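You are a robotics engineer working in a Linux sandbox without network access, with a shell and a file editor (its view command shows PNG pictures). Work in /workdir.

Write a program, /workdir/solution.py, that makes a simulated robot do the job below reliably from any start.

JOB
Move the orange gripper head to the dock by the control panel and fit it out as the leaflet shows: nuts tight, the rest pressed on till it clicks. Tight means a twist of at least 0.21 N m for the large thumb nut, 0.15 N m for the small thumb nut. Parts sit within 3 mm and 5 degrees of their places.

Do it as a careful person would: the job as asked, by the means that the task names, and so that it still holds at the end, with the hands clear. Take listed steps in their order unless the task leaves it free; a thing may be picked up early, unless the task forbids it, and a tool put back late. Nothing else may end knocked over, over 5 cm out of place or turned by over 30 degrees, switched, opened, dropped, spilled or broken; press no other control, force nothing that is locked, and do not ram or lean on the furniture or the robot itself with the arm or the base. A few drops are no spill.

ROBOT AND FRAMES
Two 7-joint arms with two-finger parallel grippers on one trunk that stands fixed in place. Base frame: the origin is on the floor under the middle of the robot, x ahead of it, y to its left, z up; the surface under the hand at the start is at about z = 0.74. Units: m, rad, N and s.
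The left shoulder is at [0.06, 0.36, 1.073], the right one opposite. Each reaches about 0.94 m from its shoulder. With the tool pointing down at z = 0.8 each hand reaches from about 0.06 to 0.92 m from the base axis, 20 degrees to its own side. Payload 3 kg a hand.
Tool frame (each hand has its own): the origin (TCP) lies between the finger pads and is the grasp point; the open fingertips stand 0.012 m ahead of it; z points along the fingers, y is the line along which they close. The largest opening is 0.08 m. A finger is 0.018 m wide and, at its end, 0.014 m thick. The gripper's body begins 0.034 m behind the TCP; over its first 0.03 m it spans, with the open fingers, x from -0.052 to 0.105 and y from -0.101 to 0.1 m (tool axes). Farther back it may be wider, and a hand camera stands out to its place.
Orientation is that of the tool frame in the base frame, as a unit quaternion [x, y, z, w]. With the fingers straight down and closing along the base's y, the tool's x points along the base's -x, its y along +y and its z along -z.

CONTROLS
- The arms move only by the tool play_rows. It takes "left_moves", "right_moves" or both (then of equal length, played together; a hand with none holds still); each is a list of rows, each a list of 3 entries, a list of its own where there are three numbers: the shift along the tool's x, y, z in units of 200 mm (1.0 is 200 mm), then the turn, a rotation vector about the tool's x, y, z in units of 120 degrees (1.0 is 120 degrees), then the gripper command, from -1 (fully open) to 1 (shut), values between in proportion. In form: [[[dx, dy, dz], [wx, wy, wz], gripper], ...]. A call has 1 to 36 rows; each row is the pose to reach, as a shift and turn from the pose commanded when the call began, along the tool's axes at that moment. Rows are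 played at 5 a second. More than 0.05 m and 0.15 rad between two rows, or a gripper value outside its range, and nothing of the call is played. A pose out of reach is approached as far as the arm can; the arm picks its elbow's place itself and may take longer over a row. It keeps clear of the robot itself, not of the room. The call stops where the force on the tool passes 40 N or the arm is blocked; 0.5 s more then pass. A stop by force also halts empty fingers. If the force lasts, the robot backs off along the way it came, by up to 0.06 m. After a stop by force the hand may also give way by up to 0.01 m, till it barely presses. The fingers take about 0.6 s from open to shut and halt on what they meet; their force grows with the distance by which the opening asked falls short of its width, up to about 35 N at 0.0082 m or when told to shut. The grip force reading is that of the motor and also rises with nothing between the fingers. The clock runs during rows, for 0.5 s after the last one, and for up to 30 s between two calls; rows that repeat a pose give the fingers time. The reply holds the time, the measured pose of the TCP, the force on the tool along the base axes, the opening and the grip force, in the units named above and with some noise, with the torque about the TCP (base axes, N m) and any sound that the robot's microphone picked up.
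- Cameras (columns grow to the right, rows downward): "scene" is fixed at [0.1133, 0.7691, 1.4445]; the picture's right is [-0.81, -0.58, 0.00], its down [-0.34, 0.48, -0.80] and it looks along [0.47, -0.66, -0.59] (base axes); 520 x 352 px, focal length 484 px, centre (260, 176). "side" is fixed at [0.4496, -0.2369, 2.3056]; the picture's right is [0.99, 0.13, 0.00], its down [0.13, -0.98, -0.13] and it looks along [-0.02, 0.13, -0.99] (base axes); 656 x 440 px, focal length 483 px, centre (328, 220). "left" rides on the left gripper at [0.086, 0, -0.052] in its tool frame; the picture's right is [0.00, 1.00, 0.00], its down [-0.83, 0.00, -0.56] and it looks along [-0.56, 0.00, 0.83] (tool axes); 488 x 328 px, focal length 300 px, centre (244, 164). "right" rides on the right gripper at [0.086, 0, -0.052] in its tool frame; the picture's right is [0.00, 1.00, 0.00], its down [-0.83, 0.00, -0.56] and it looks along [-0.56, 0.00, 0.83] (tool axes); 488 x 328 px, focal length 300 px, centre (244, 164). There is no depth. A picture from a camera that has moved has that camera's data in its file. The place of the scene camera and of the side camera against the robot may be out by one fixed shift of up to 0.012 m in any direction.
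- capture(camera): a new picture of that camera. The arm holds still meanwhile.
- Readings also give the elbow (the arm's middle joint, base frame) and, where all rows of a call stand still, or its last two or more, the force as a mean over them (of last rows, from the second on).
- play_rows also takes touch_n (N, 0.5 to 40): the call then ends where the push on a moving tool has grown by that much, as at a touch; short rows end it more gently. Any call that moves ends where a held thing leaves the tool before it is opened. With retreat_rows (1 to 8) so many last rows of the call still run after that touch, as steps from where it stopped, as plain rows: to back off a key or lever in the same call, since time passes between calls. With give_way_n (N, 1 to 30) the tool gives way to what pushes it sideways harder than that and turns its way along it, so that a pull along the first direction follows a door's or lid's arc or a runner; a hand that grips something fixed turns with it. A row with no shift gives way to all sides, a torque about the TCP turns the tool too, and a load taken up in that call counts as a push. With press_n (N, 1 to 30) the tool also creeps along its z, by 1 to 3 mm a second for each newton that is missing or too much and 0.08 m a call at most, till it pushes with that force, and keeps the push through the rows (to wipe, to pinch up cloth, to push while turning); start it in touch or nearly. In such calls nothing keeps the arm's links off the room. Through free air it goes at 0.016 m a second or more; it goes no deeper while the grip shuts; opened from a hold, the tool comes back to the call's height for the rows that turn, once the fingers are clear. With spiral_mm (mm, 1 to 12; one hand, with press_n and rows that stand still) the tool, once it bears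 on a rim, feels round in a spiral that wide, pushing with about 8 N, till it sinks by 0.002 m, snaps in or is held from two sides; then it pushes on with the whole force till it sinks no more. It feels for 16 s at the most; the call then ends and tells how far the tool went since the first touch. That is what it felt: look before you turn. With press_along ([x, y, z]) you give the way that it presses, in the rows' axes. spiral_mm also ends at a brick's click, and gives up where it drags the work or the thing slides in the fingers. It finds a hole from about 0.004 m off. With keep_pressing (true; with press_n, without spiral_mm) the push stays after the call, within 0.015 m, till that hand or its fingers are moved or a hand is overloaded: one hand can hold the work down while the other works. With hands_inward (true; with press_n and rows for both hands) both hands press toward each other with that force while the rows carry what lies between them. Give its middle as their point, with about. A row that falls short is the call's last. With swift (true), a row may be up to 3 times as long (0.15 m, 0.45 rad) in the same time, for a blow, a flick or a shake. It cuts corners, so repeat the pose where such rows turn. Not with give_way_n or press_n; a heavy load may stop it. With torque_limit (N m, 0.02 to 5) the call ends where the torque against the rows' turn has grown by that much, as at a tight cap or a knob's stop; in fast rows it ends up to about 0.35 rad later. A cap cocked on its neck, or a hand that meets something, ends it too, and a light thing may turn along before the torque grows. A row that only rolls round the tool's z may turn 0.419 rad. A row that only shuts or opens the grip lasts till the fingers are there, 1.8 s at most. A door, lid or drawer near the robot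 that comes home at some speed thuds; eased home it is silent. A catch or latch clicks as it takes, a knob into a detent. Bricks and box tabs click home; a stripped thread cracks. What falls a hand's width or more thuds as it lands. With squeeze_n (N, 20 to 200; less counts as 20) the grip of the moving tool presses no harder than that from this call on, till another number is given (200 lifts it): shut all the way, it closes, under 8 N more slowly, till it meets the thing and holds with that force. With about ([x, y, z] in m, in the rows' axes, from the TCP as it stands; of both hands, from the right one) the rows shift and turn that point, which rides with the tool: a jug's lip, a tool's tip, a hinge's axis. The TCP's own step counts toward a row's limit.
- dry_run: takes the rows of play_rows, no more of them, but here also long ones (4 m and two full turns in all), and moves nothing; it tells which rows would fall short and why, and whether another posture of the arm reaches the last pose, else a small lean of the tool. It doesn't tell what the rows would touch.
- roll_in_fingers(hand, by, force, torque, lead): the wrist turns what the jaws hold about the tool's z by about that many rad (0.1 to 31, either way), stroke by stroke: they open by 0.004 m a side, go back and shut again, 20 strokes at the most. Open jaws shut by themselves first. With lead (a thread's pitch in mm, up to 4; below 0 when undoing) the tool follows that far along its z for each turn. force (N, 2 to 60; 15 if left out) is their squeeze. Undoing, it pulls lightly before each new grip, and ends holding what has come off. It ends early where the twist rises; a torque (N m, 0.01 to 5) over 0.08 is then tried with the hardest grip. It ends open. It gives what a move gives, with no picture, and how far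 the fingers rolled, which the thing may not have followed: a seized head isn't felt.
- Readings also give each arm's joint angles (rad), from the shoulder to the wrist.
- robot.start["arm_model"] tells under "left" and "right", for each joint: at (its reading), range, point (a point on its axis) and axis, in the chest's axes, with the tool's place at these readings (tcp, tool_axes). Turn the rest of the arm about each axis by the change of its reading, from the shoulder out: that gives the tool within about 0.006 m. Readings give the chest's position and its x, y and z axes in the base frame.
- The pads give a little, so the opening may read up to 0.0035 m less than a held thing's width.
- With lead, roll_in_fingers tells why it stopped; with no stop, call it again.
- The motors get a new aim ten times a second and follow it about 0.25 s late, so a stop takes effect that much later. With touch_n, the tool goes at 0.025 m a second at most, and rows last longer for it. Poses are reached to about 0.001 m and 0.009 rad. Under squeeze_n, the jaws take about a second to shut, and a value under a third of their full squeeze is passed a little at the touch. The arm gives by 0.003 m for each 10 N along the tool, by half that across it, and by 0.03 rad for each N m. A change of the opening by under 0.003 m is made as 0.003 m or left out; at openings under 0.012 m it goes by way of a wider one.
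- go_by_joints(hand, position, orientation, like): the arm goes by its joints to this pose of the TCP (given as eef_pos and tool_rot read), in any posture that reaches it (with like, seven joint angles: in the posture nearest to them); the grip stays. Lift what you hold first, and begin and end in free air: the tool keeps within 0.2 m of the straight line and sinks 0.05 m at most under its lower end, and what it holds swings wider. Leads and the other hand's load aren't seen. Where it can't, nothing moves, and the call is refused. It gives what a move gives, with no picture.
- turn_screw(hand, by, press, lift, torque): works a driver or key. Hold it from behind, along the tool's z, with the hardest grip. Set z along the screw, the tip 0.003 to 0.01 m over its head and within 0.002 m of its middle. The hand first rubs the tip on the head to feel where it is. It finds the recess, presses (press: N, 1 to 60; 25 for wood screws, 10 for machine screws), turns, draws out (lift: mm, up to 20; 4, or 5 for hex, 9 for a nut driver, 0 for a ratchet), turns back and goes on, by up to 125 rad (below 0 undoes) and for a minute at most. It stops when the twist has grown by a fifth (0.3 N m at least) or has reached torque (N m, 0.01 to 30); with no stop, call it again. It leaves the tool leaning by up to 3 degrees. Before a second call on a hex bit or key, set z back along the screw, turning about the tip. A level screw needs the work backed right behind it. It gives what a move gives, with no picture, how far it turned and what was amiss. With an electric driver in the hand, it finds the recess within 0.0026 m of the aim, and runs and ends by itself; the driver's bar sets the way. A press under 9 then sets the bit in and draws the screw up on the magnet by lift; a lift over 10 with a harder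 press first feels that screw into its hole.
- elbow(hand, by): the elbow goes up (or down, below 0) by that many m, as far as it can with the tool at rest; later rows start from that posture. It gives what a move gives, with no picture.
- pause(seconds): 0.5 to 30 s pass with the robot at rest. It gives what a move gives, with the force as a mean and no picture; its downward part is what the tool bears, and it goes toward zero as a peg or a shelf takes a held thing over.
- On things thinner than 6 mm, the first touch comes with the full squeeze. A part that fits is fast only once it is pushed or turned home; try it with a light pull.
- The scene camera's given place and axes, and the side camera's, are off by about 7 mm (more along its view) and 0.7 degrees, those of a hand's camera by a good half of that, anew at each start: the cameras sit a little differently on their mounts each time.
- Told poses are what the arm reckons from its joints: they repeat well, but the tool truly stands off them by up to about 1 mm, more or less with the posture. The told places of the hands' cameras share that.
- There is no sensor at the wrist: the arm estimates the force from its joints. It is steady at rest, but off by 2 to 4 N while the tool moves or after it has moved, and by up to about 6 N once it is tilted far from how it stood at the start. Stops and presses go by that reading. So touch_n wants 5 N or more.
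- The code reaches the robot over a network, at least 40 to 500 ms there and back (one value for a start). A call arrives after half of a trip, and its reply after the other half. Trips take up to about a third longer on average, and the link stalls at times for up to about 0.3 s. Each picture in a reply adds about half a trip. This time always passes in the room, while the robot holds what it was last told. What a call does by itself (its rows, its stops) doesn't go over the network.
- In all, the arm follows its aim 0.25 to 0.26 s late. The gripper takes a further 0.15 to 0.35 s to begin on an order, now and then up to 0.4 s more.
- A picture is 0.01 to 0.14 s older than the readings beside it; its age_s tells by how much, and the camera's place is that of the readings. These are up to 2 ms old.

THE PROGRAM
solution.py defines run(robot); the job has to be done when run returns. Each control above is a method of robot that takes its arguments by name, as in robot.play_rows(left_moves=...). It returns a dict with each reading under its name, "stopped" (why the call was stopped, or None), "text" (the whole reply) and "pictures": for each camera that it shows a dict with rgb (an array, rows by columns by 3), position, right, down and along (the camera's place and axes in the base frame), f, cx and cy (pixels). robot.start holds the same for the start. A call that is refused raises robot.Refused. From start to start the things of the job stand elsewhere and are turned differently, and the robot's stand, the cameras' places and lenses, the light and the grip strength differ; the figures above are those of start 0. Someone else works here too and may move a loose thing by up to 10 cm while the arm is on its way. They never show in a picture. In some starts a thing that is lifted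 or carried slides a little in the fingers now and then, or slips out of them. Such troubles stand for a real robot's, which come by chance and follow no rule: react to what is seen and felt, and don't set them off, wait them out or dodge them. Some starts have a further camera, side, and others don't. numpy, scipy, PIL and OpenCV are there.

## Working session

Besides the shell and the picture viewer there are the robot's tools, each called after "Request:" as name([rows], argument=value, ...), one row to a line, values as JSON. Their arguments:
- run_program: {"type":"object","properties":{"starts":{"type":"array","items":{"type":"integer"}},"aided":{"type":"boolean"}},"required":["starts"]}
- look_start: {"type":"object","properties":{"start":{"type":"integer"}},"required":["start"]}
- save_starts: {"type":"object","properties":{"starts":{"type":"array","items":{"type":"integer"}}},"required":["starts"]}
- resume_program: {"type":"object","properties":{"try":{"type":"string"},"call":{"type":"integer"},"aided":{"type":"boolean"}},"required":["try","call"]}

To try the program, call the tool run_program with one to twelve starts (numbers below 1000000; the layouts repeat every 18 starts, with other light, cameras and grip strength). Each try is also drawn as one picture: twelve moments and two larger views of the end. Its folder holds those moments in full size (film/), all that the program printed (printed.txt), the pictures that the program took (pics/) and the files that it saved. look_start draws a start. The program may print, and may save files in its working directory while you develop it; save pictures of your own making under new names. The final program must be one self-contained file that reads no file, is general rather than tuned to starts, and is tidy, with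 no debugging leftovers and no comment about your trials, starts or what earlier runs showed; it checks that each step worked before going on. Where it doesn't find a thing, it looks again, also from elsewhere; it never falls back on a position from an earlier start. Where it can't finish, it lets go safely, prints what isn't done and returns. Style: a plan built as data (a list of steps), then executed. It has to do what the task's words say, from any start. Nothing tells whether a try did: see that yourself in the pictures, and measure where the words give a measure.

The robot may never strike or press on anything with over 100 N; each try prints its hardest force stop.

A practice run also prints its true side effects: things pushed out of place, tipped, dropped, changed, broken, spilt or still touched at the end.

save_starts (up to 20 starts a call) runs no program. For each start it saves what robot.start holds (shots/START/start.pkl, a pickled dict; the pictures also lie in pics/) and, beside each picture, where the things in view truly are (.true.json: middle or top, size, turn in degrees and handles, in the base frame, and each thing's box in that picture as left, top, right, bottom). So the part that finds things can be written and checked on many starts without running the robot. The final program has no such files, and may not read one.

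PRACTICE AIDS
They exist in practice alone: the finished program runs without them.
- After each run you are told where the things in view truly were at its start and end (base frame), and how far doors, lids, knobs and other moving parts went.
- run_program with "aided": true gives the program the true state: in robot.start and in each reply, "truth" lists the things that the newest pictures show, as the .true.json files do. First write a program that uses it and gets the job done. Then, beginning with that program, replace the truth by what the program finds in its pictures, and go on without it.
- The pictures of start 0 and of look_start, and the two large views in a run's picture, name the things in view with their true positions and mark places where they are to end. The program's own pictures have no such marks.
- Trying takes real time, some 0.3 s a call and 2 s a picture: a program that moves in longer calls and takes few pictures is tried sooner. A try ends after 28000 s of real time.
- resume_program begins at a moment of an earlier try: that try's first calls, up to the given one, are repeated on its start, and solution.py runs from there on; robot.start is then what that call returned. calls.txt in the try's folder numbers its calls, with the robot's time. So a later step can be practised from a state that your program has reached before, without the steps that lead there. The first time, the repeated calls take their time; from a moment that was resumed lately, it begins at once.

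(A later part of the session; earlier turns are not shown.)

```bash
cd /workdir; ls; ls src dev tmp; wc -l src/*; cat src/00_head.py src/05_shapes.py
```

```text
__pycache__
dev
pics
runs
shots
solution.py
src
start0
tmp
dev:
b.sh
base.py
e1.py
e2.py
e3.py
e4.py
e5.py
e6.py
geo.py
mont.py
off.py
rec.py
x.py

src:
00_head.py
05_shapes.py
10_arm.py
20_vision.py
30_find.py
40_bench.py

tmp:
a.png
b.png
c.png
m5left.npy
m5right.npy
scenes0.png
scenes1.png
t1.py
t10.py
t11.py
t12.py
t13.py
t2.py
t3.py
t4.py
t5.py
t6.py
t7.py
t8.py
t9.py
tab.py
   87 src/00_head.py
  163 src/05_shapes.py
  126 src/10_arm.py
  210 src/20_vision.py
  119 src/30_find.py
   94 src/40_bench.py
  799 total
"""Mount the orange gripper head on the dock and fit it out as the leaflet shows.

Both hand cameras are first calibrated on the dock's yellow marks. Every part is
then found by colour, measured by fitting its edges, measured again in the fingers,
and set in its place under force control. Lengths are in metres, angles in radians,
and a pose is a 4 x 4 matrix in the base frame.
"""
import itertools
import math
from dataclasses import dataclass
from functools import cached_property

import cv2
import numpy as np
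from scipy.optimize import least_squares
from scipy.spatial.transform import Rotation

TABLE = 0.74
DOCK_TOP = TABLE + 0.020


class Trouble(Exception):
    """An attempt at a step did not work out."""


# ---------------------------------------------------------------- geometry

def pose(position=(0, 0, 0), rotvec=(0, 0, 0)):
    result = np.eye(4)
    result[:3, :3] = Rotation.from_rotvec(np.array(rotvec, float)).as_matrix()
    result[:3, 3] = position
    return result


def level(x, y, z, yaw=0.0):
    return pose((x, y, z), (0, 0, yaw))


def raised(frame, height):
    return level(0, 0, height) @ frame


def at_height(frame, z):
    return raised(frame, z - frame[2, 3])


def apply(frame, points):
    return np.asarray(points) @ frame[:3, :3].T + frame[:3, 3]


def inverse(frame):
    return np.linalg.inv(frame)


def rotvec_of(frame):
    return Rotation.from_matrix(frame[:3, :3]).as_rotvec()


def yaw_of(frame):
    return math.atan2(-frame[0, 1], frame[1, 1])


def tilt_of(frame):
    """The angle between the frame's z axis and the vertical, up or down."""
    return math.acos(min(1.0, abs(frame[2, 2])))


def wrap(angle, period=2 * math.pi):
    return (angle + period / 2) % period - period / 2


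def length(vector):
    return float(np.linalg.norm(vector))


def apart(a, b):
    """The distance between two poses, seen from above."""
    return length(a[:2, 3] - b[:2, 3])


DOWN = pose(rotvec=(0, math.pi, 0))


def tool_at(x, y, z, yaw=0.0, lean=0.0):
    """The tool pointing down; at yaw 0 its camera is on the robot's side and looks ahead."""
    return level(x, y, z, yaw) @ DOWN @ pose(rotvec=(0, lean, 0))


# ---------------------------------------------------------------- shapes

# Colour weights that are high inside a thing and low beside it; ANY takes every change of colour.
ANY, DARK, YELLOW = (0, 0, 0), (-0.33, -0.33, -0.33), (0.7, 0.3, -1.0)
BLUE, ORANGE = (-0.8, -0.2, 1.0), (0.8, -0.6, -0.2)


def millimetres(values):
    return np.array(values, float) / 1000


def block(x, y, z):
    """The corners of a box, from its ranges in mm."""
    return millimetres(list(itertools.product(x, y, z)))


def ring(radius, z, x=0, y=0, count=36):
    angles = np.linspace(0, 2 * math.pi, count, endpoint=False)
    return millimetres(np.column_stack([x + radius * np.cos(angles), y + radius * np.sin(angles),
                                        np.full(count, z)]))


def turned(*profile, x=0, y=0):
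    """Points on a convex round piece, from pairs of radius and height in mm."""
    return np.vstack([ring(radius, z, x, y) for radius, z in profile])


def rounded(corners, radius):
    directions = np.array([d for d in itertools.product((-1, -0.4, 0, 0.4, 1), repeat=3) if max(map(abs, d)) == 1])
    directions = directions / np.linalg.norm(directions, axis=1, keepdims=True)
    inner = corners - np.sign(corners - corners.mean(0)) * radius / 1000
    return (inner[:, None] + directions * radius / 1000).reshape(-1, 3)


def flat(z, *corners):
    return millimetres([(x, y, z) for x, y in corners])


@dataclass(eq=False)
class Edge:
    """A closed line to look for: a flat loop (anticlockwise) or the outline of a convex piece."""
    points: np.ndarray
    tint: tuple
    solid: bool = False
    hidden_by: tuple = ()


@dataclass(eq=False)
class Kind:
    """A kind of part. Its frame lies in the middle of its foot, with z up.

    pieces are convex, each with a colour; the first is the one to recognise it by.
    """
    name: str
    pieces: list
    colours: list
    edges: list
    width: float = 0.0
    grip_point: tuple = (0, 0, 0)
    round: bool = True

    @cached_property
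    def points(self):
        return np.vstack(self.pieces)

    @cached_property
    def height(self):
        return self.points[:, 2].max()


@dataclass(eq=False)
class Part:
    kind: Kind
    frame: np.ndarray
    score: float = 1.0

    @property
    def pieces(self):
        return [apply(self.frame, piece) for piece in self.kind.pieces]

    @property
    def middle(self):
        return apply(self.frame, (0, 0, self.kind.height / 2))


def make_nut(name, diameter, height, foot, bore):
    body, collar = turned((diameter / 2, 4), (diameter / 2, height)), turned((foot / 2, 0), (foot / 2, 4))
    edges = [Edge(body, YELLOW, True, (collar,)), Edge(collar, YELLOW, True, (body,))]
    return Kind(name, [body, collar, ring(bore / 2, height)], ["yellow", "yellow", "dark"], edges,
                diameter / 1000, (0, 0, 0.018))


def make_tip():
    body = turned((8, 0), (8, 32), (6.2, 34))
    return Kind("black finger tip", [body], ["black"], [Edge(body, DARK, True)], 0.016, (0, 0, 0.029))


def make_coupling():
    sleeve, neck, cap = turned((9, 0), (9, 25)), turned((7.5, 25), (7.5, 32)), turned((7, 32), (7, 34))
    edges = [Edge(sleeve, BLUE, True, (neck, cap)), Edge(cap, BLUE, True, (sleeve,))]
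    return Kind("blue air coupling", [sleeve, neck, cap], ["blue", "any", "blue"], edges, 0.018, (0, 0, 0.026))


def make_pusher():
    cap, foot = turned((16, 30), (16, 39), (15, 40)), turned((8.5, 0), (8.5, 16))
    spring = turned((7, 16), (7, 30))
    edges = [Edge(cap, YELLOW, True, (foot, spring)), Edge(foot, DARK, True, (cap, spring))]
    return Kind("yellow part pusher", [cap, foot, spring], ["yellow", "dark", "any"], edges, 0.032, (0, 0, 0.036))


def make_finger():
    top = flat(14, (-25, -39), (-9.5, -39), (-9.5, -11), (25, -11), (25, 11), (-9.5, 11), (-9.5, 39), (-25, 39))
    pins = tuple(turned((4, 14), (4, 28), x=-17, y=y) for y in (-30, 30))
    pieces = [block((-25, -9.5), (-39, 39), (0, 14)), block((-9.5, 25), (-11, 11), (0, 14)), *pins]
    edges = [Edge(top, ANY, False, pins), Edge(ring(3, 14, -2), DARK, False, pins),
             Edge(ring(3.5, 14, 14), DARK, False, pins)]
    return Kind("gripper finger", pieces, ["any"] * 4, edges, 0.022, (0.005, 0, 0.015), round=False)


def make_head():
    body = rounded(block((-69, 69), (-28, 28), (0, 55)), 3)
    bar = block((-16, 16), (-84, 84), (0, 8))
    ends = tuple(block((69 * s, 108 * s), (-15, 15), (0, 30)) for s in (-1, 1))
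    jaws = tuple(block((14.5 * s, 69 * s), (-11, 11), (55, 61)) for s in (-1, 1))
    studs = tuple(turned((3, 61), (3, 87), x=58 * s) for s in (-1, 1))
    pins = (turned((4.5, 55), (4.5, 68)), *(turned((2.5, 61), (2.5, 68), x=42 * s) for s in (-1, 1)))
    nipples = tuple(turned((3.5, 30), (3.5, 43), x=93 * s) for s in (-1, 1))
    edges = [Edge(body, ORANGE, True, (*jaws, *studs, *ends)),
             Edge(flat(8, (-16, -84), (16, -84), (16, 84), (-16, 84)), ANY, False, (body,))]
    edges += [Edge(ring(4.5, 8, y=68 * s), DARK, False, (body,)) for s in (-1, 1)]
    edges += [Edge(jaw, tuple(-w for w in ORANGE), True, (*studs, *pins)) for jaw in jaws]
    pieces = [body, bar, *ends, *jaws, *studs, *pins, *nipples]
    return Kind("orange gripper head", pieces, ["orange"] + ["any"] * (len(pieces) - 1), edges,
                0.056, (0, 0, 0.049), round=False)


def make_dock():
    """The dock's frame lies in the middle of its top."""
    mark = flat(0, (-6, -17), (6, -17), (6, 17), (-6, 17))
    pieces = [block((-95, 95), (-85, 85), (-20, 0)), block((-85, 85), (-104, 104), (-20, -15)),
              *(turned((4, 0), (4, 21), x=x) for x in (-68, 68))]
    return Kind("dock", pieces, ["any"] * 4, [Edge(mark + middle, (0.6, 0.5, -0.3)) for middle in MARK_MIDDLES])


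MARK_MIDDLES = millimetres(list(itertools.product((-88, 88), (-67, 67), (0,))))
DOCK, HEAD, FINGER = make_dock(), make_head(), make_finger()
PUSHER, TIP, COUPLING = make_pusher(), make_tip(), make_coupling()
LARGE_NUT = make_nut("large thumb nut", 30, 20, 20, 8)
SMALL_NUT = make_nut("small thumb nut", 21, 18, 14, 6)
SMALL_KINDS = (LARGE_NUT, SMALL_NUT, FINGER, PUSHER, TIP, COUPLING)


def finger_pieces(opening):
    """The robot's own two fingers, in the tool frame."""
    half = opening * 500
    pieces = []
    for s in (-1, 1):
        pieces.append(block((-9, 9), (half * s, (half + 14.5) * s), (-6, 12)))
        pieces.append(np.vstack([block((-9, 9), ((half + 8) * s, (half + 14.5) * s), (-6,)),
                                 block((-10, 10), ((half + 10) * s, (half + 27) * s), (-34, -24))]))
    return pieces
```

```bash
cd /workdir; cat src/10_arm.py src/20_vision.py
```

```text
# ---------------------------------------------------------------- arms

CAMERA_LEAN = 0.5975
CAMERA_ON_TOOL = pose((0.0865, 0.0, -0.0526), (0, -CAMERA_LEAN, 0)) @ level(0, 0, 0, math.pi / 2)
WRIST_ON_TOOL = level(0, 0, -0.24)
FULL_OPENING = 0.08
SHUT = 0.0
REACH = 0.775
WRIST_RANGE = 2.65
TRAVEL_Z = 0.95


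class Arm:
    """One arm with its gripper and its camera."""

    def __init__(self, robot, name):
        self.robot, self.name = robot, name
        self.side = 1 if name == "left" else -1
        self.shoulder = np.array([0.06, 0.36 * self.side])
        self.home = tool_at(0.36, 0.5 * self.side, 1.05)
        self.asked_opening = FULL_OPENING
        self.mount = np.eye(4)
        self.bench_tones = None
        self.load = None
        self.heard = ""
        self.note(robot.start)

    def note(self, reply):
        self.pose = pose(reply[self.name + "_eef_pos"],
                         Rotation.from_quat(reply[self.name + "_tool_rot"]).as_rotvec())
        self.opening = reply[self.name + "_opening"]
        self.twist = reply[self.name + "_torque"][2]
        self.heard += str(reply.get("heard", ""))
        return reply

    @property
    def carried(self):
        """The load in the base frame; self.load has it in the tool frame."""
        return Part(self.load.kind, self.pose @ self.load.frame)

    def stretch(self, tool):
        return length((tool @ WRIST_ON_TOOL)[:2, 3] - self.shoulder)

    def bearing(self, frame):
        x, y = frame[:2, 3] - self.shoulder
        return math.atan2(y, x)

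    def wrist(self, tool):
        """How far this pose turns the wrist from the middle of its range."""
        return wrap(yaw_of(tool) - self.bearing(tool) + self.side * math.pi / 4)

    def reaches(self, tool):
        return self.stretch(tool) <= REACH and abs(self.wrist(tool)) <= WRIST_RANGE

    def rows(self, steps, **options):
        """Play steps, each a pose relative to the commanded one and an opening."""
        rows = [[(step[:3, 3] / 0.2).tolist(), (rotvec_of(step) / math.radians(120)).tolist(),
                 1 - 2 * float(opening) / FULL_OPENING] for step, opening in steps]
        self.asked_opening = steps[-1][1]
        return self.note(self.robot.play_rows(**{self.name + "_moves": rows}, **options))

    def path(self, start, goal, stride):
        """Poses on the straight line to goal, the wrist turning the way that its range allows."""
        shift = goal[:3, 3] - start[:3, 3]
        swing = (self.wrist(goal) + self.bearing(goal)) - (self.wrist(start) + self.bearing(start))
        if abs(wrap(swing)) < 0.5:
            swing = wrap(swing)
        rest = rotvec_of(inverse(level(0, 0, 0, swing) @ start) @ goal)
        count = max(1, math.ceil(length(shift) / stride), math.ceil((abs(swing) + length(rest)) / 0.135))
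        poses = []
        for part in np.arange(1, count + 1) / count:
            frame = level(0, 0, 0, swing * part) @ start @ pose(rotvec=rest * part)
            frame[:3, 3] = start[:3, 3] + shift * part
            poses.append(frame)
        return poses

    def follow(self, stops, stride=0.04, **options):
        """Move through stops, each a pose and an opening; tells whether nothing stopped the hand."""
        steps, last = [], self.pose
        for frame, opening in stops:
            steps += [(between, opening) for between in self.path(last, frame, stride)]
            last = frame
        while steps:
            back = inverse(self.pose)
            turns = [length(rotvec_of(back @ frame)) for frame, _ in steps[:36]]
            count = next((i for i, turn in enumerate(turns) if turn > 2.8), len(turns))
            if self.rows([(back @ frame, opening) for frame, opening in steps[:count]], **options)["stopped"]:
                return False
            steps = steps[count:]
            if steps:
                steps[:1] = [(between, steps[0][1]) for between in self.path(self.pose, steps[0][0], 0.048)]
        return True

    def move(self, goal, stride=0.04, **options):
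        return self.follow([(goal, self.asked_opening)], stride, **options)

    def settle(self, goal, within=0.0004):
        """Move to goal and take out what the arm falls short by."""
        for _ in range(4):
            if not self.move(goal, 0.012):
                raise Trouble("the hand met something")
            error = inverse(goal) @ self.pose
            if length(error[:2, 3]) < within and abs(error[2, 3]) < 0.0015 and length(rotvec_of(error)) < 0.008:
                return
        if length(error[:3, 3]) > 0.002 or length(rotvec_of(error)) > 0.02:
            raise Trouble("the hand cannot get there")

    def grip(self, opening):
        self.rows([(np.eye(4), opening)])

    def press(self, force):
        """Push down, feeling round for the hole."""
        self.rows([(np.eye(4), self.asked_opening)] * 2, press_n=force, spiral_mm=4)

    def aimed_at(self, point, distance, yaw, lean):
        """The tool pose whose camera has the point in its middle, pulled within reach."""
        tool = tool_at(0, 0, 0, yaw, lean)
        tool[:3, 3] = np.asarray(point) - apply(tool @ CAMERA_ON_TOOL, (0, 0, distance))
        excess = max(0.0, self.stretch(tool) - (REACH - 0.04))
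        bearing = self.bearing(tool @ WRIST_ON_TOOL)
        return level(-excess * math.cos(bearing), -excess * math.sin(bearing), 0) @ tool

    def look(self):
        return Shot(self.robot.capture(camera=self.name)["pictures"][self.name], self)

# ---------------------------------------------------------------- pictures

def disc(radius):
    return cv2.getStructuringElement(cv2.MORPH_ELLIPSE, (2 * radius + 1, 2 * radius + 1))


class Shot:
    """A hand camera's picture, with the pose of the tool that it was taken from."""

    def __init__(self, picture, arm):
        self.arm, self.opening = arm, arm.opening
        self.rgb = np.asarray(picture["rgb"], np.float32)
        self.focal = picture["f"]
        self.centre = np.array([picture["cx"], picture["cy"]]) - 0.5
        axes = np.column_stack([picture["right"], picture["down"], picture["along"]])
        self.tool = pose(rotvec=Rotation.from_matrix(axes).as_rotvec()) @ inverse(CAMERA_ON_TOOL)
        self.tool[:3, 3] = arm.pose[:3, 3]

    @property
    def camera(self):
        return self.tool @ CAMERA_ON_TOOL @ self.arm.mount

    def project(self, points):
        camera = self.camera
        local = (np.asarray(points) - camera[:3, 3]) @ camera[:3, :3]
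        return self.centre + self.focal * local[..., :2] / np.maximum(local[..., 2:], 1e-3)

    def rays(self, pixels):
        flat = (np.asarray(pixels, float) - self.centre) / self.focal
        return np.concatenate([flat, np.ones_like(flat[..., :1])], -1) @ self.camera[:3, :3].T

    def on_plane(self, pixels, z):
        rays, origin = self.rays(pixels), self.camera[:3, 3]
        return origin + rays * (z - origin[2]) / np.minimum(rays[..., 2:], -1e-3)

    def hull(self, points):
        return cv2.convexHull(self.project(points).astype(np.float32))[:, 0]

    def outside(self, pixels, points, margin):
        """Which pixels lie clear of the convex piece that the points span."""
        hull = self.hull(points)
        return np.array([cv2.pointPolygonTest(hull, (float(u), float(v)), True) < -margin for u, v in pixels], bool)

    def shows(self, pixels, margin=4):
        """Which pixels lie inside the picture and clear of the robot's fingers."""
        size = np.array(self.rgb.shape[1::-1])
        return ((pixels > margin) & (pixels < size - 1 - margin)).all(-1) & (self.sample(self.blind, pixels) == 0)

    @staticmethod
    def sample(image, pixels, how=cv2.INTER_LINEAR):
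        grid = np.asarray(pixels, np.float32).reshape(len(pixels), -1, 2)
        values = cv2.remap(image, grid[..., 0], grid[..., 1], how, borderMode=cv2.BORDER_REPLICATE)
        return values.reshape(np.shape(pixels)[:-1] + image.shape[2:])

    def paint(self, pieces, corner=0, shape=None):
        """A mask of the pieces, over the whole picture or a window of it."""
        mask = np.zeros(shape or self.rgb.shape[:2], np.uint8)
        for points in pieces:
            corners = np.clip(self.hull(points) - corner, -20000, 20000)
            cv2.fillConvexPoly(mask, np.round(corners * 8).astype(np.int32), 1, shift=3)
        return mask

    @cached_property
    def blind(self):
        mask = self.paint([apply(self.tool, piece) for piece in finger_pieces(self.opening)])
        return cv2.dilate(mask, disc(3))

    @cached_property
    def raw_tones(self):
        """Redness, blueness and brightness, all logarithmic."""
        red, green, blue = np.moveaxis(cv2.GaussianBlur(self.rgb, (0, 0), 0.7) + 4, 2, 0)
        return np.log(np.dstack([red / green, blue / green, (red + green + blue) / 3]))

    @cached_property
    def bench_tones(self):
        """The bench's tones: those known for this camera, or else of the yellowest wide and dull area."""
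        tones = cv2.blur(self.raw_tones, (5, 5))[::3, ::3].reshape(-1, 3)
        guess = self.arm.bench_tones
        if guess is None:
            dull = tones[(tones[:, 2] > 3.9) & (abs(tones[:, 0]) < 0.3) & (abs(tones[:, 1] + 0.15) < 0.45)]
            guess = np.median(dull[dull[:, 1] <= np.percentile(dull[:, 1], 30)], 0) if len(dull) else tones.mean(0)
        alike = (abs(tones - guess) < (0.06, 0.08, 0.6)).all(1)
        return np.median(tones[alike], 0) if alike.mean() > 0.1 else guess

    @cached_property
    def balanced(self):
        """The picture scaled so that the bench is a middling grey."""
        red, blue, bright = self.bench_tones
        return self.rgb * np.exp(np.float32([-red, 0, -blue]) + 4.8 - bright)

    @cached_property
    def masks(self):
        """Colours, judged against the bench."""
        tones = self.raw_tones - self.bench_tones
        red, blue, bright = np.moveaxis(cv2.blur(tones, (3, 3)), 2, 0)
        bench = (abs(red) < 0.05) & (blue > -0.13) & (blue < 0.05) & (bright > -1.3) & (self.rgb.min(2) < 235)
        weight = (bench & (abs(bright) < 0.7)).astype(np.float32)
        light = cv2.GaussianBlur(weight * bright, (0, 0), 20) / (cv2.GaussianBlur(weight, (0, 0), 20) + 0.02)
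        red, blue, bright = np.moveaxis(tones, 2, 0)
        bright = bright - light
        bench &= (bright > -0.8) & (bright < 0.25)
        masks = {"bench": bench, "any": ~bench, "dark": bright < -0.6,
                 "yellow": (blue < -0.25) & (red > -0.2) & (red < 0.45) & (bright > -1.5),
                 "orange": (red > 0.5) & (bright > -1.2),
                 "blue": (blue > 0.42) & (red < -0.15) & (bright > -1.4),
                 "black": (bright < -0.9) & (abs(blue - 0.1) < 0.4)}
        return {name: (mask & (self.blind == 0)).astype(np.uint8) for name, mask in masks.items()}

    def blobs(self, colour, least=25, known=0):
        """The patches of one colour outside the known mask, each as an array of pixels."""
        mask = cv2.morphologyEx(self.masks[colour] * (known == 0), cv2.MORPH_CLOSE, disc(1))
        _, labels, stats, _ = cv2.connectedComponentsWithStats(cv2.morphologyEx(mask, cv2.MORPH_OPEN, disc(1)))
        return [np.argwhere(labels == label)[:, ::-1].astype(float)
                for label in range(1, len(stats)) if stats[label, cv2.CC_STAT_AREA] >= least]


# ---------------------------------------------------------------- fitting edges

def edge_samples(shot, frame, edges, covers=()):
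    """Visible points along the edges in the thing's frame, with their inward normals in the picture and tints."""
    samples = []
    for edge in edges:
        corners = edge.points
        if edge.solid:
            pixels = shot.project(apply(frame, corners)).astype(np.float32)
            corners = corners[cv2.convexHull(pixels, clockwise=True, returnPoints=False)[:, 0]]
        elif (shot.camera[:3, 3] - apply(frame, corners[0])) @ frame[:3, 2] < 0:
            continue
        corners = np.vstack([corners, corners[:1]])
        pixels = shot.project(apply(frame, corners))
        run = np.r_[0, np.cumsum(np.linalg.norm(np.diff(pixels, axis=0), axis=1))]
        stops = np.linspace(0, run[-1], int(np.clip(run[-1] / 3, 16, 110)), endpoint=False)
        points, before, after = (np.column_stack([np.interp(stops + shift, run, c, period=run[-1]) for c in corners.T])
                                 for shift in (0, -1.5, 1.5))
        pixels = shot.project(apply(frame, points))
        along = shot.project(apply(frame, after)) - shot.project(apply(frame, before))
        along /= np.linalg.norm(along, axis=1, keepdims=True) + 1e-9
        keep = shot.shows(pixels)
        for piece in [apply(frame, piece) for piece in edge.hidden_by] + list(covers):
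            keep &= shot.outside(pixels, piece, 1.5)
        samples.append(np.hstack([points, along[:, ::-1] * (1, -1), np.tile(edge.tint, (len(points), 1))])[keep])
    return np.vstack(samples + [np.zeros((0, 8))])


def seek_edges(shot, frame, samples, reach):
    """The strongest edge within reach pixels across each sample, and whether there is one."""
    pixels, normals, tints = shot.project(apply(frame, samples[:, :3])), samples[:, 3:5], samples[:, 5:]
    offsets = np.arange(-reach - 1, reach + 1.01, 0.25)
    across = pixels[:, None] + offsets[:, None] * normals[:, None]
    sideways = (normals[:, ::-1] * (1, -1))[:, None]
    profile = sum(shot.sample(shot.balanced, across + k * sideways, cv2.INTER_CUBIC) for k in (-1, 0, 1)) / 3
    change, offsets = profile[:, 6:] - profile[:, :-6], offsets[3:-3]
    strength = np.where(tints.any(1)[:, None], (change * tints[:, None]).sum(2), np.linalg.norm(change, axis=2) / 2)
    padded = np.pad(strength, ((0, 0), (1, 1)), constant_values=np.inf)
    peaks = (strength >= padded[:, :-2]) & (strength >= padded[:, 2:])
    best = np.clip(np.argmax(peaks * strength * np.exp(-0.5 * (offsets / reach) ** 2), 1), 1, len(offsets) - 2)
    rows = np.arange(len(best))
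    left, middle, right = (strength[rows, best + k] for k in (-1, 0, 1))
    offset = offsets[best] + 0.25 * np.clip((left - right) / (2 * (left - 2 * middle + right) - 1e-6), -1, 1)
    return pixels + offset[:, None] * normals, peaks[rows, best] & (middle > 7)


def fit_edges(shots, edges, place, spread, reaches, covers=()):
    """Find the parameters for which place(parameters, shot) lays the edges onto those in the pictures.

    They start at zero and are expected within their spread. Also gives the share of
    the visible edges that was found where it should be.
    """
    spread = np.asarray(spread, float)
    scaled, share = np.zeros(len(spread)), 0.0
    for reach in reaches:
        seen, total = [], 0
        for shot in shots:
            frame = place(scaled * spread, shot)
            samples = edge_samples(shot, frame, edges, covers)
            total += len(samples)
            if len(samples):
                pixels, found = seek_edges(shot, frame, samples, reach)
                seen.append((shot, samples[found], pixels[found]))
        if sum(len(samples) for _, samples, _ in seen) < 8:
            return scaled * spread, 0.0
        scale = max(0.5, reach / 4)

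        def misses(values):
            return np.concatenate([((shot.project(apply(frame, samples[:, :3])) - pixels) * samples[:, 3:5]).sum(1)
                                   for shot, samples, pixels in seen for frame in [place(values * spread, shot)]])

        def cost(values):
            miss = misses(values) / scale
            return np.r_[0.5 * np.sign(miss) * np.sqrt(np.log1p(miss ** 2)), values]

        scaled = least_squares(cost, scaled, max_nfev=12, ftol=1e-4, diff_step=None).x
        share = np.sum(abs(misses(scaled)) < 1.2) / total
    return scaled * spread, float(share)


def nudged(frame, change, pivot=(0, 0, 0)):
    """The frame shifted and turned (about a pivot of its own) along the base's axes."""
    middle = apply(frame, pivot)
    return pose(middle + change[:3], change[3:6]) @ pose(-middle) @ frame


def fit_pose(shots, edges, guess, shift, turn, reaches=(6, 3, 2), covers=()):
    """A thing's pose from its edges; shift and turn tell how far off the guess may be on each base axis."""
    pivot = edges[0].points.mean(0)
    spread = np.r_[np.broadcast_to(shift, 3), np.broadcast_to(turn, 3)]
    change, share = fit_edges(shots, edges, lambda values, _: nudged(guess, values, pivot), spread, reaches, covers)
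    return nudged(guess, change, pivot), share
```

```bash
cd /workdir; cat src/30_find.py src/40_bench.py
```

```text
# ---------------------------------------------------------------- finding things

def find_dock(shots):
    """The dock's rough pose from the yellow marks on its corners, or None."""
    marks = []
    for shot in shots:
        for blob in shot.blobs("yellow", 60):
            spots = shot.on_plane(blob, DOCK_TOP)[:, :2].astype(np.float32)
            short, long = sorted(cv2.minAreaRect(spots)[1])
            if 0.006 < short < 0.017 and 0.027 < long < 0.041:
                marks.append(spots.mean(0))
    best, best_count = None, 2
    for a, b in itertools.permutations(marks, 2):
        for i, j in itertools.combinations(range(4), 2):
            seen, known = b - a, (MARK_MIDDLES[j] - MARK_MIDDLES[i])[:2]
            yaw = wrap(math.atan2(seen[1], seen[0]) - math.atan2(known[1], known[0]))
            if abs(length(seen) - length(known)) > 0.012 or abs(yaw) > 0.5:
                continue
            dock = level(*(a + b) / 2, DOCK_TOP, yaw) @ pose(-(MARK_MIDDLES[i] + MARK_MIDDLES[j]) / 2)
            gaps = [min(length(mark - middle[:2]) for mark in marks) for middle in apply(dock, MARK_MIDDLES)]
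            count = sum(1 - gap / 0.05 for gap in gaps if gap < 0.015)
            if count > best_count:
                best, best_count = dock, count
    return best


def calibrate(arm, shots, guess):
    """Fit how the camera sits on the hand, together with the dock's pose as this arm reckons it."""
    def place(values, _):
        arm.mount = pose(values[:3], values[3:6])
        return nudged(guess, values[6:])

    spread = [0.004, 0.004, 0.008] + [0.008] * 3 + [0.01, 0.01, 0.0005, 0.0005, 0.0005, 0.03]
    values, share = fit_edges(shots, DOCK.edges, place, spread, (14, 10, 6, 3, 2, 2))
    return place(values, None), share


def find_head(shots):
    """The head's rough pose from its orange body, or None."""
    best, best_score = None, 0.0
    for shot in shots:
        for blob in shot.blobs("orange", 500):
            spots = shot.on_plane(blob, TABLE + 0.05)[:, :2].astype(np.float32)
            middle, sides, angle = cv2.minAreaRect(spots)
            yaw = math.radians(angle + (90 if sides[0] < sides[1] else 0))
            if 0.1 < max(sides) < 0.2 and 0.045 < min(sides) < 0.11:
                guess = level(*middle, TABLE + 0.006, yaw)
                frame, score = fit_head([shot], guess)
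                score *= shot.shows(shot.project(apply(frame, HEAD.pieces[0]))).mean()
                if score > best_score:
                    best, best_score = frame, score
    return best


def fit_head(shots, guess):
    rough, _ = fit_pose(shots, HEAD.edges[:1], guess, (0.01, 0.01, 0.004), 0.08, (16, 8))
    return fit_pose(shots, HEAD.edges, rough, 0.005, 0.08, (8, 5, 3, 2))



def likeness(shot, part):
    """How well the picture's colours match the part and the bare bench round it, from 0 to 1."""
    pieces = part.pieces
    pixels = shot.project(np.vstack(pieces))
    if shot.shows(pixels, 1).mean() < 0.9:
        return 0.0
    rim = max(4, round(np.ptp(pixels, axis=0).max() / 10))
    corner = np.maximum(pixels.min(0).astype(int) - rim - 2, 0)
    window = np.s_[corner[1]:int(pixels[:, 1].max()) + rim + 3, corner[0]:int(pixels[:, 0].max()) + rim + 3]
    masks = {name: mask[window] for name, mask in shot.masks.items()}
    inside, agreed = np.zeros_like(masks["any"]), np.zeros(masks["any"].shape)
    eye = shot.camera[:3, 3]
    for piece, colour in sorted(zip(pieces, part.kind.colours), key=lambda pair: -length(pair[0].mean(0) - eye)):
        area = shot.paint([piece], corner, inside.shape) > 0
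        inside[area] = 1
        agreed[area] = 0.5 * masks["any"][area] + 0.5 * masks[colour][area]
    beside = cv2.dilate(inside, disc(rim + 1)) > cv2.dilate(inside, disc(1))
    bare = min(1.0, masks["bench"][beside].mean() / 0.5)
    return bare * agreed.sum() / (inside.sum() + masks[part.kind.colours[0]][beside].sum())


def placed_at(shot, kind, rest, pixel):
    """The part resting so on the bench that the piece to recognise it by is seen at this pixel."""
    pieces = kind.pieces[:1] if kind.round else kind.pieces[:2]
    middle = apply(rest, np.mean([piece.mean(0) for piece in pieces], 0))
    return Part(kind, pose(shot.on_plane(pixel, TABLE + middle[2]) - middle) @ rest)


def rests(kind):
    return [level(0, 0, 0, yaw) for yaw in ([0] if kind.round else np.arange(0, 2 * math.pi, math.pi / 12))]


def measured(shot, part, reaches=(5, 3, 2)):
    """The resting part, moved to where its edges are in the picture, with a score for the match."""
    turn = 1e-4 if part.kind.round and tilt_of(part.frame) < 0.1 else 0.15
    frame, share = fit_pose([shot], part.kind.edges, part.frame, (0.004, 0.004, 1e-4), (1e-4, 1e-4, turn), reaches)
    part = Part(part.kind, frame)
    part.score = likeness(shot, part) * min(1.0, 0.4 + 0.75 * share)
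    return part


def find_parts(shot, fixed):
    """The small parts in a picture, apart from those that are fixed in place."""
    known = cv2.dilate(shot.paint([piece for part in fixed for piece in part.pieces]), disc(3))
    found = []
    for colour in ("yellow", "blue", "black", "any"):
        for blob in shot.blobs(colour, known=known):
            size = np.ptp(shot.on_plane(blob, TABLE + 0.015), axis=0).max()
            if not (0.045 < size < 0.13 if colour == "any" else 0.01 < size < 0.08):
                continue
            options = [placed_at(shot, kind, rest, blob.mean(0))
                       for kind in SMALL_KINDS if kind.colours[0] == colour for rest in rests(kind)]
            for part in options:
                part.score = likeness(shot, part)
            options.sort(key=lambda part: -part.score)
            options = [measured(shot, part) for part in options[:2] if part.score > max(0.35, options[0].score - 0.2)]
            found += sorted(options, key=lambda part: -part.score)[:1]
    return [part for part in found if part.score > 0.45]


# ---------------------------------------------------------------- room for the hand

CORNER = np.array([0.15, -0.85])
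COARSE, FINE = 0.01, 0.0025
LEVELS = np.arange(0, 0.28, 0.015)
VOXELS = np.stack(np.meshgrid(CORNER[0] + COARSE * np.arange(100), CORNER[1] + COARSE * np.arange(170),
                              TABLE + LEVELS, indexing="ij"), -1).astype(np.float32)


def hand_boxes(opening):
    """Boxes that cover the hand and all behind it: least and most x, least and most |y|, and most z."""
    half = opening * 500
    return millimetres([(-9, 9, half, half + 14.5, 12), (-10, 10, half, half + 21, -10),
                        (-10, 10, half, half + 27, -20), (-22, 22, -1, 101, -34), (-54, 0, -1, 17, -44),
                        (0, 108, -1, 14, -48), (-54, 108, -1, 35, -64), (-60, 60, -1, 60, -95)])


def clearance(tool, boxes, cloud):
    """The least gap between the boxes on the tool and the points; below zero where they overlap."""
    x, y, z = ((cloud - tool[:3, 3]) @ tool[:3, :3]).T[:, :, None]
    gaps = np.maximum.reduce([boxes[:, 0] - x, x - boxes[:, 1], boxes[:, 2] - abs(y), abs(y) - boxes[:, 3],
                              z - boxes[:, 4]])
    return gaps.min(initial=0.05)


def lowest(tool, boxes):
    """The height of the hand's lowest corner over the bench."""
    corners = [(x, y, box[4]) for box in boxes for x in box[:2] for y in (-box[3], box[3])]
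    return apply(tool, corners)[:, 2].min() - TABLE


class Bench:
    """What is known to stand on the bench, and where the pictures showed the air to be free."""

    def __init__(self):
        self.fixed, self.loose = [], []
        self.free = np.zeros(VOXELS.shape[:3], bool)

    def take_in(self, shots):
        """Bring the loose parts and the free air up to date."""
        for shot in shots:
            self.loose = [part for part in self.loose if not self.gone(shot, part)]
        known = self.fixed + [part for part in self.loose if part.kind is HEAD]
        seen = sorted((part for shot in shots for part in find_parts(shot, known)), key=lambda part: -part.score)
        while seen:
            group = [part for part in seen if length(part.middle - seen[0].middle) < 0.025]
            seen = [part for part in seen if part not in group]
            best = max(group, key=lambda a: a.score + sum(b.score ** 4 for b in group if b.kind is a.kind))
            old = [part for part in self.loose if length(part.middle - best.middle) < 0.025]
            if best.score > 0.55 or (best.score > 0.45 and not old):
                self.loose = [part for part in self.loose if part not in old] + [best]
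        for shot in shots:
            self.carve(shot)

    @staticmethod
    def gone(shot, part):
        pixels = shot.project(np.vstack(part.pieces))
        return shot.shows(pixels).mean() > 0.7 and shot.masks["bench"][shot.paint(part.pieces) > 0].mean() > 0.6

    def carve(self, shot):
        """All air before the bare bench and before known things is free."""
        known = cv2.dilate(shot.paint([piece for part in self.fixed + self.loose for piece in part.pieces]), disc(6))
        clear = cv2.morphologyEx(shot.masks["bench"] | known & (shot.blind == 0), cv2.MORPH_CLOSE, disc(1))
        clear = cv2.erode(clear, disc(2), borderValue=0)
        self.free |= shot.sample(clear, shot.project(VOXELS), cv2.INTER_NEAREST) > 0

    def heights(self):
        """How high unknown things may stand on each cell; past the bench's front and ends nothing does."""
        heights = np.where(self.free.any(2), LEVELS[self.free.argmax(2)], LEVELS[-1])
        rows, columns = np.nonzero(self.free[..., 0])
        if len(rows):
            heights[:int(np.percentile(rows, 0.5)) + 2] = 0
            heights[:, :int(np.percentile(columns, 0.3)) + 2] = 0
        return heights

    def obstacles(self, without=None):
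        """Points on the top of everything on the bench."""
        heights = self.heights()
        cells = np.argwhere(heights > 0)
        points = [np.column_stack([CORNER + cells * COARSE, TABLE + heights[heights > 0]])]
        for part in self.fixed + self.loose:
            for piece in part.pieces if part is not without else ():
                low = piece[:, :2].min(0)
                outline = cv2.convexHull(np.round((piece[:, :2] - low) / FINE).astype(np.int32))
                area = cv2.fillConvexPoly(np.zeros(outline.max((0, 1))[::-1] + 1, np.uint8), outline, 1)
                spots = low + np.argwhere(area)[:, ::-1] * FINE
                points.append(np.column_stack([spots, np.full(len(spots), piece[:, 2].max())]))
        return np.vstack(points)


def around(cloud, frame, radius=0.2):
    return cloud[np.linalg.norm(cloud[:, :2] - frame[:2, 3], axis=1) < radius]
```

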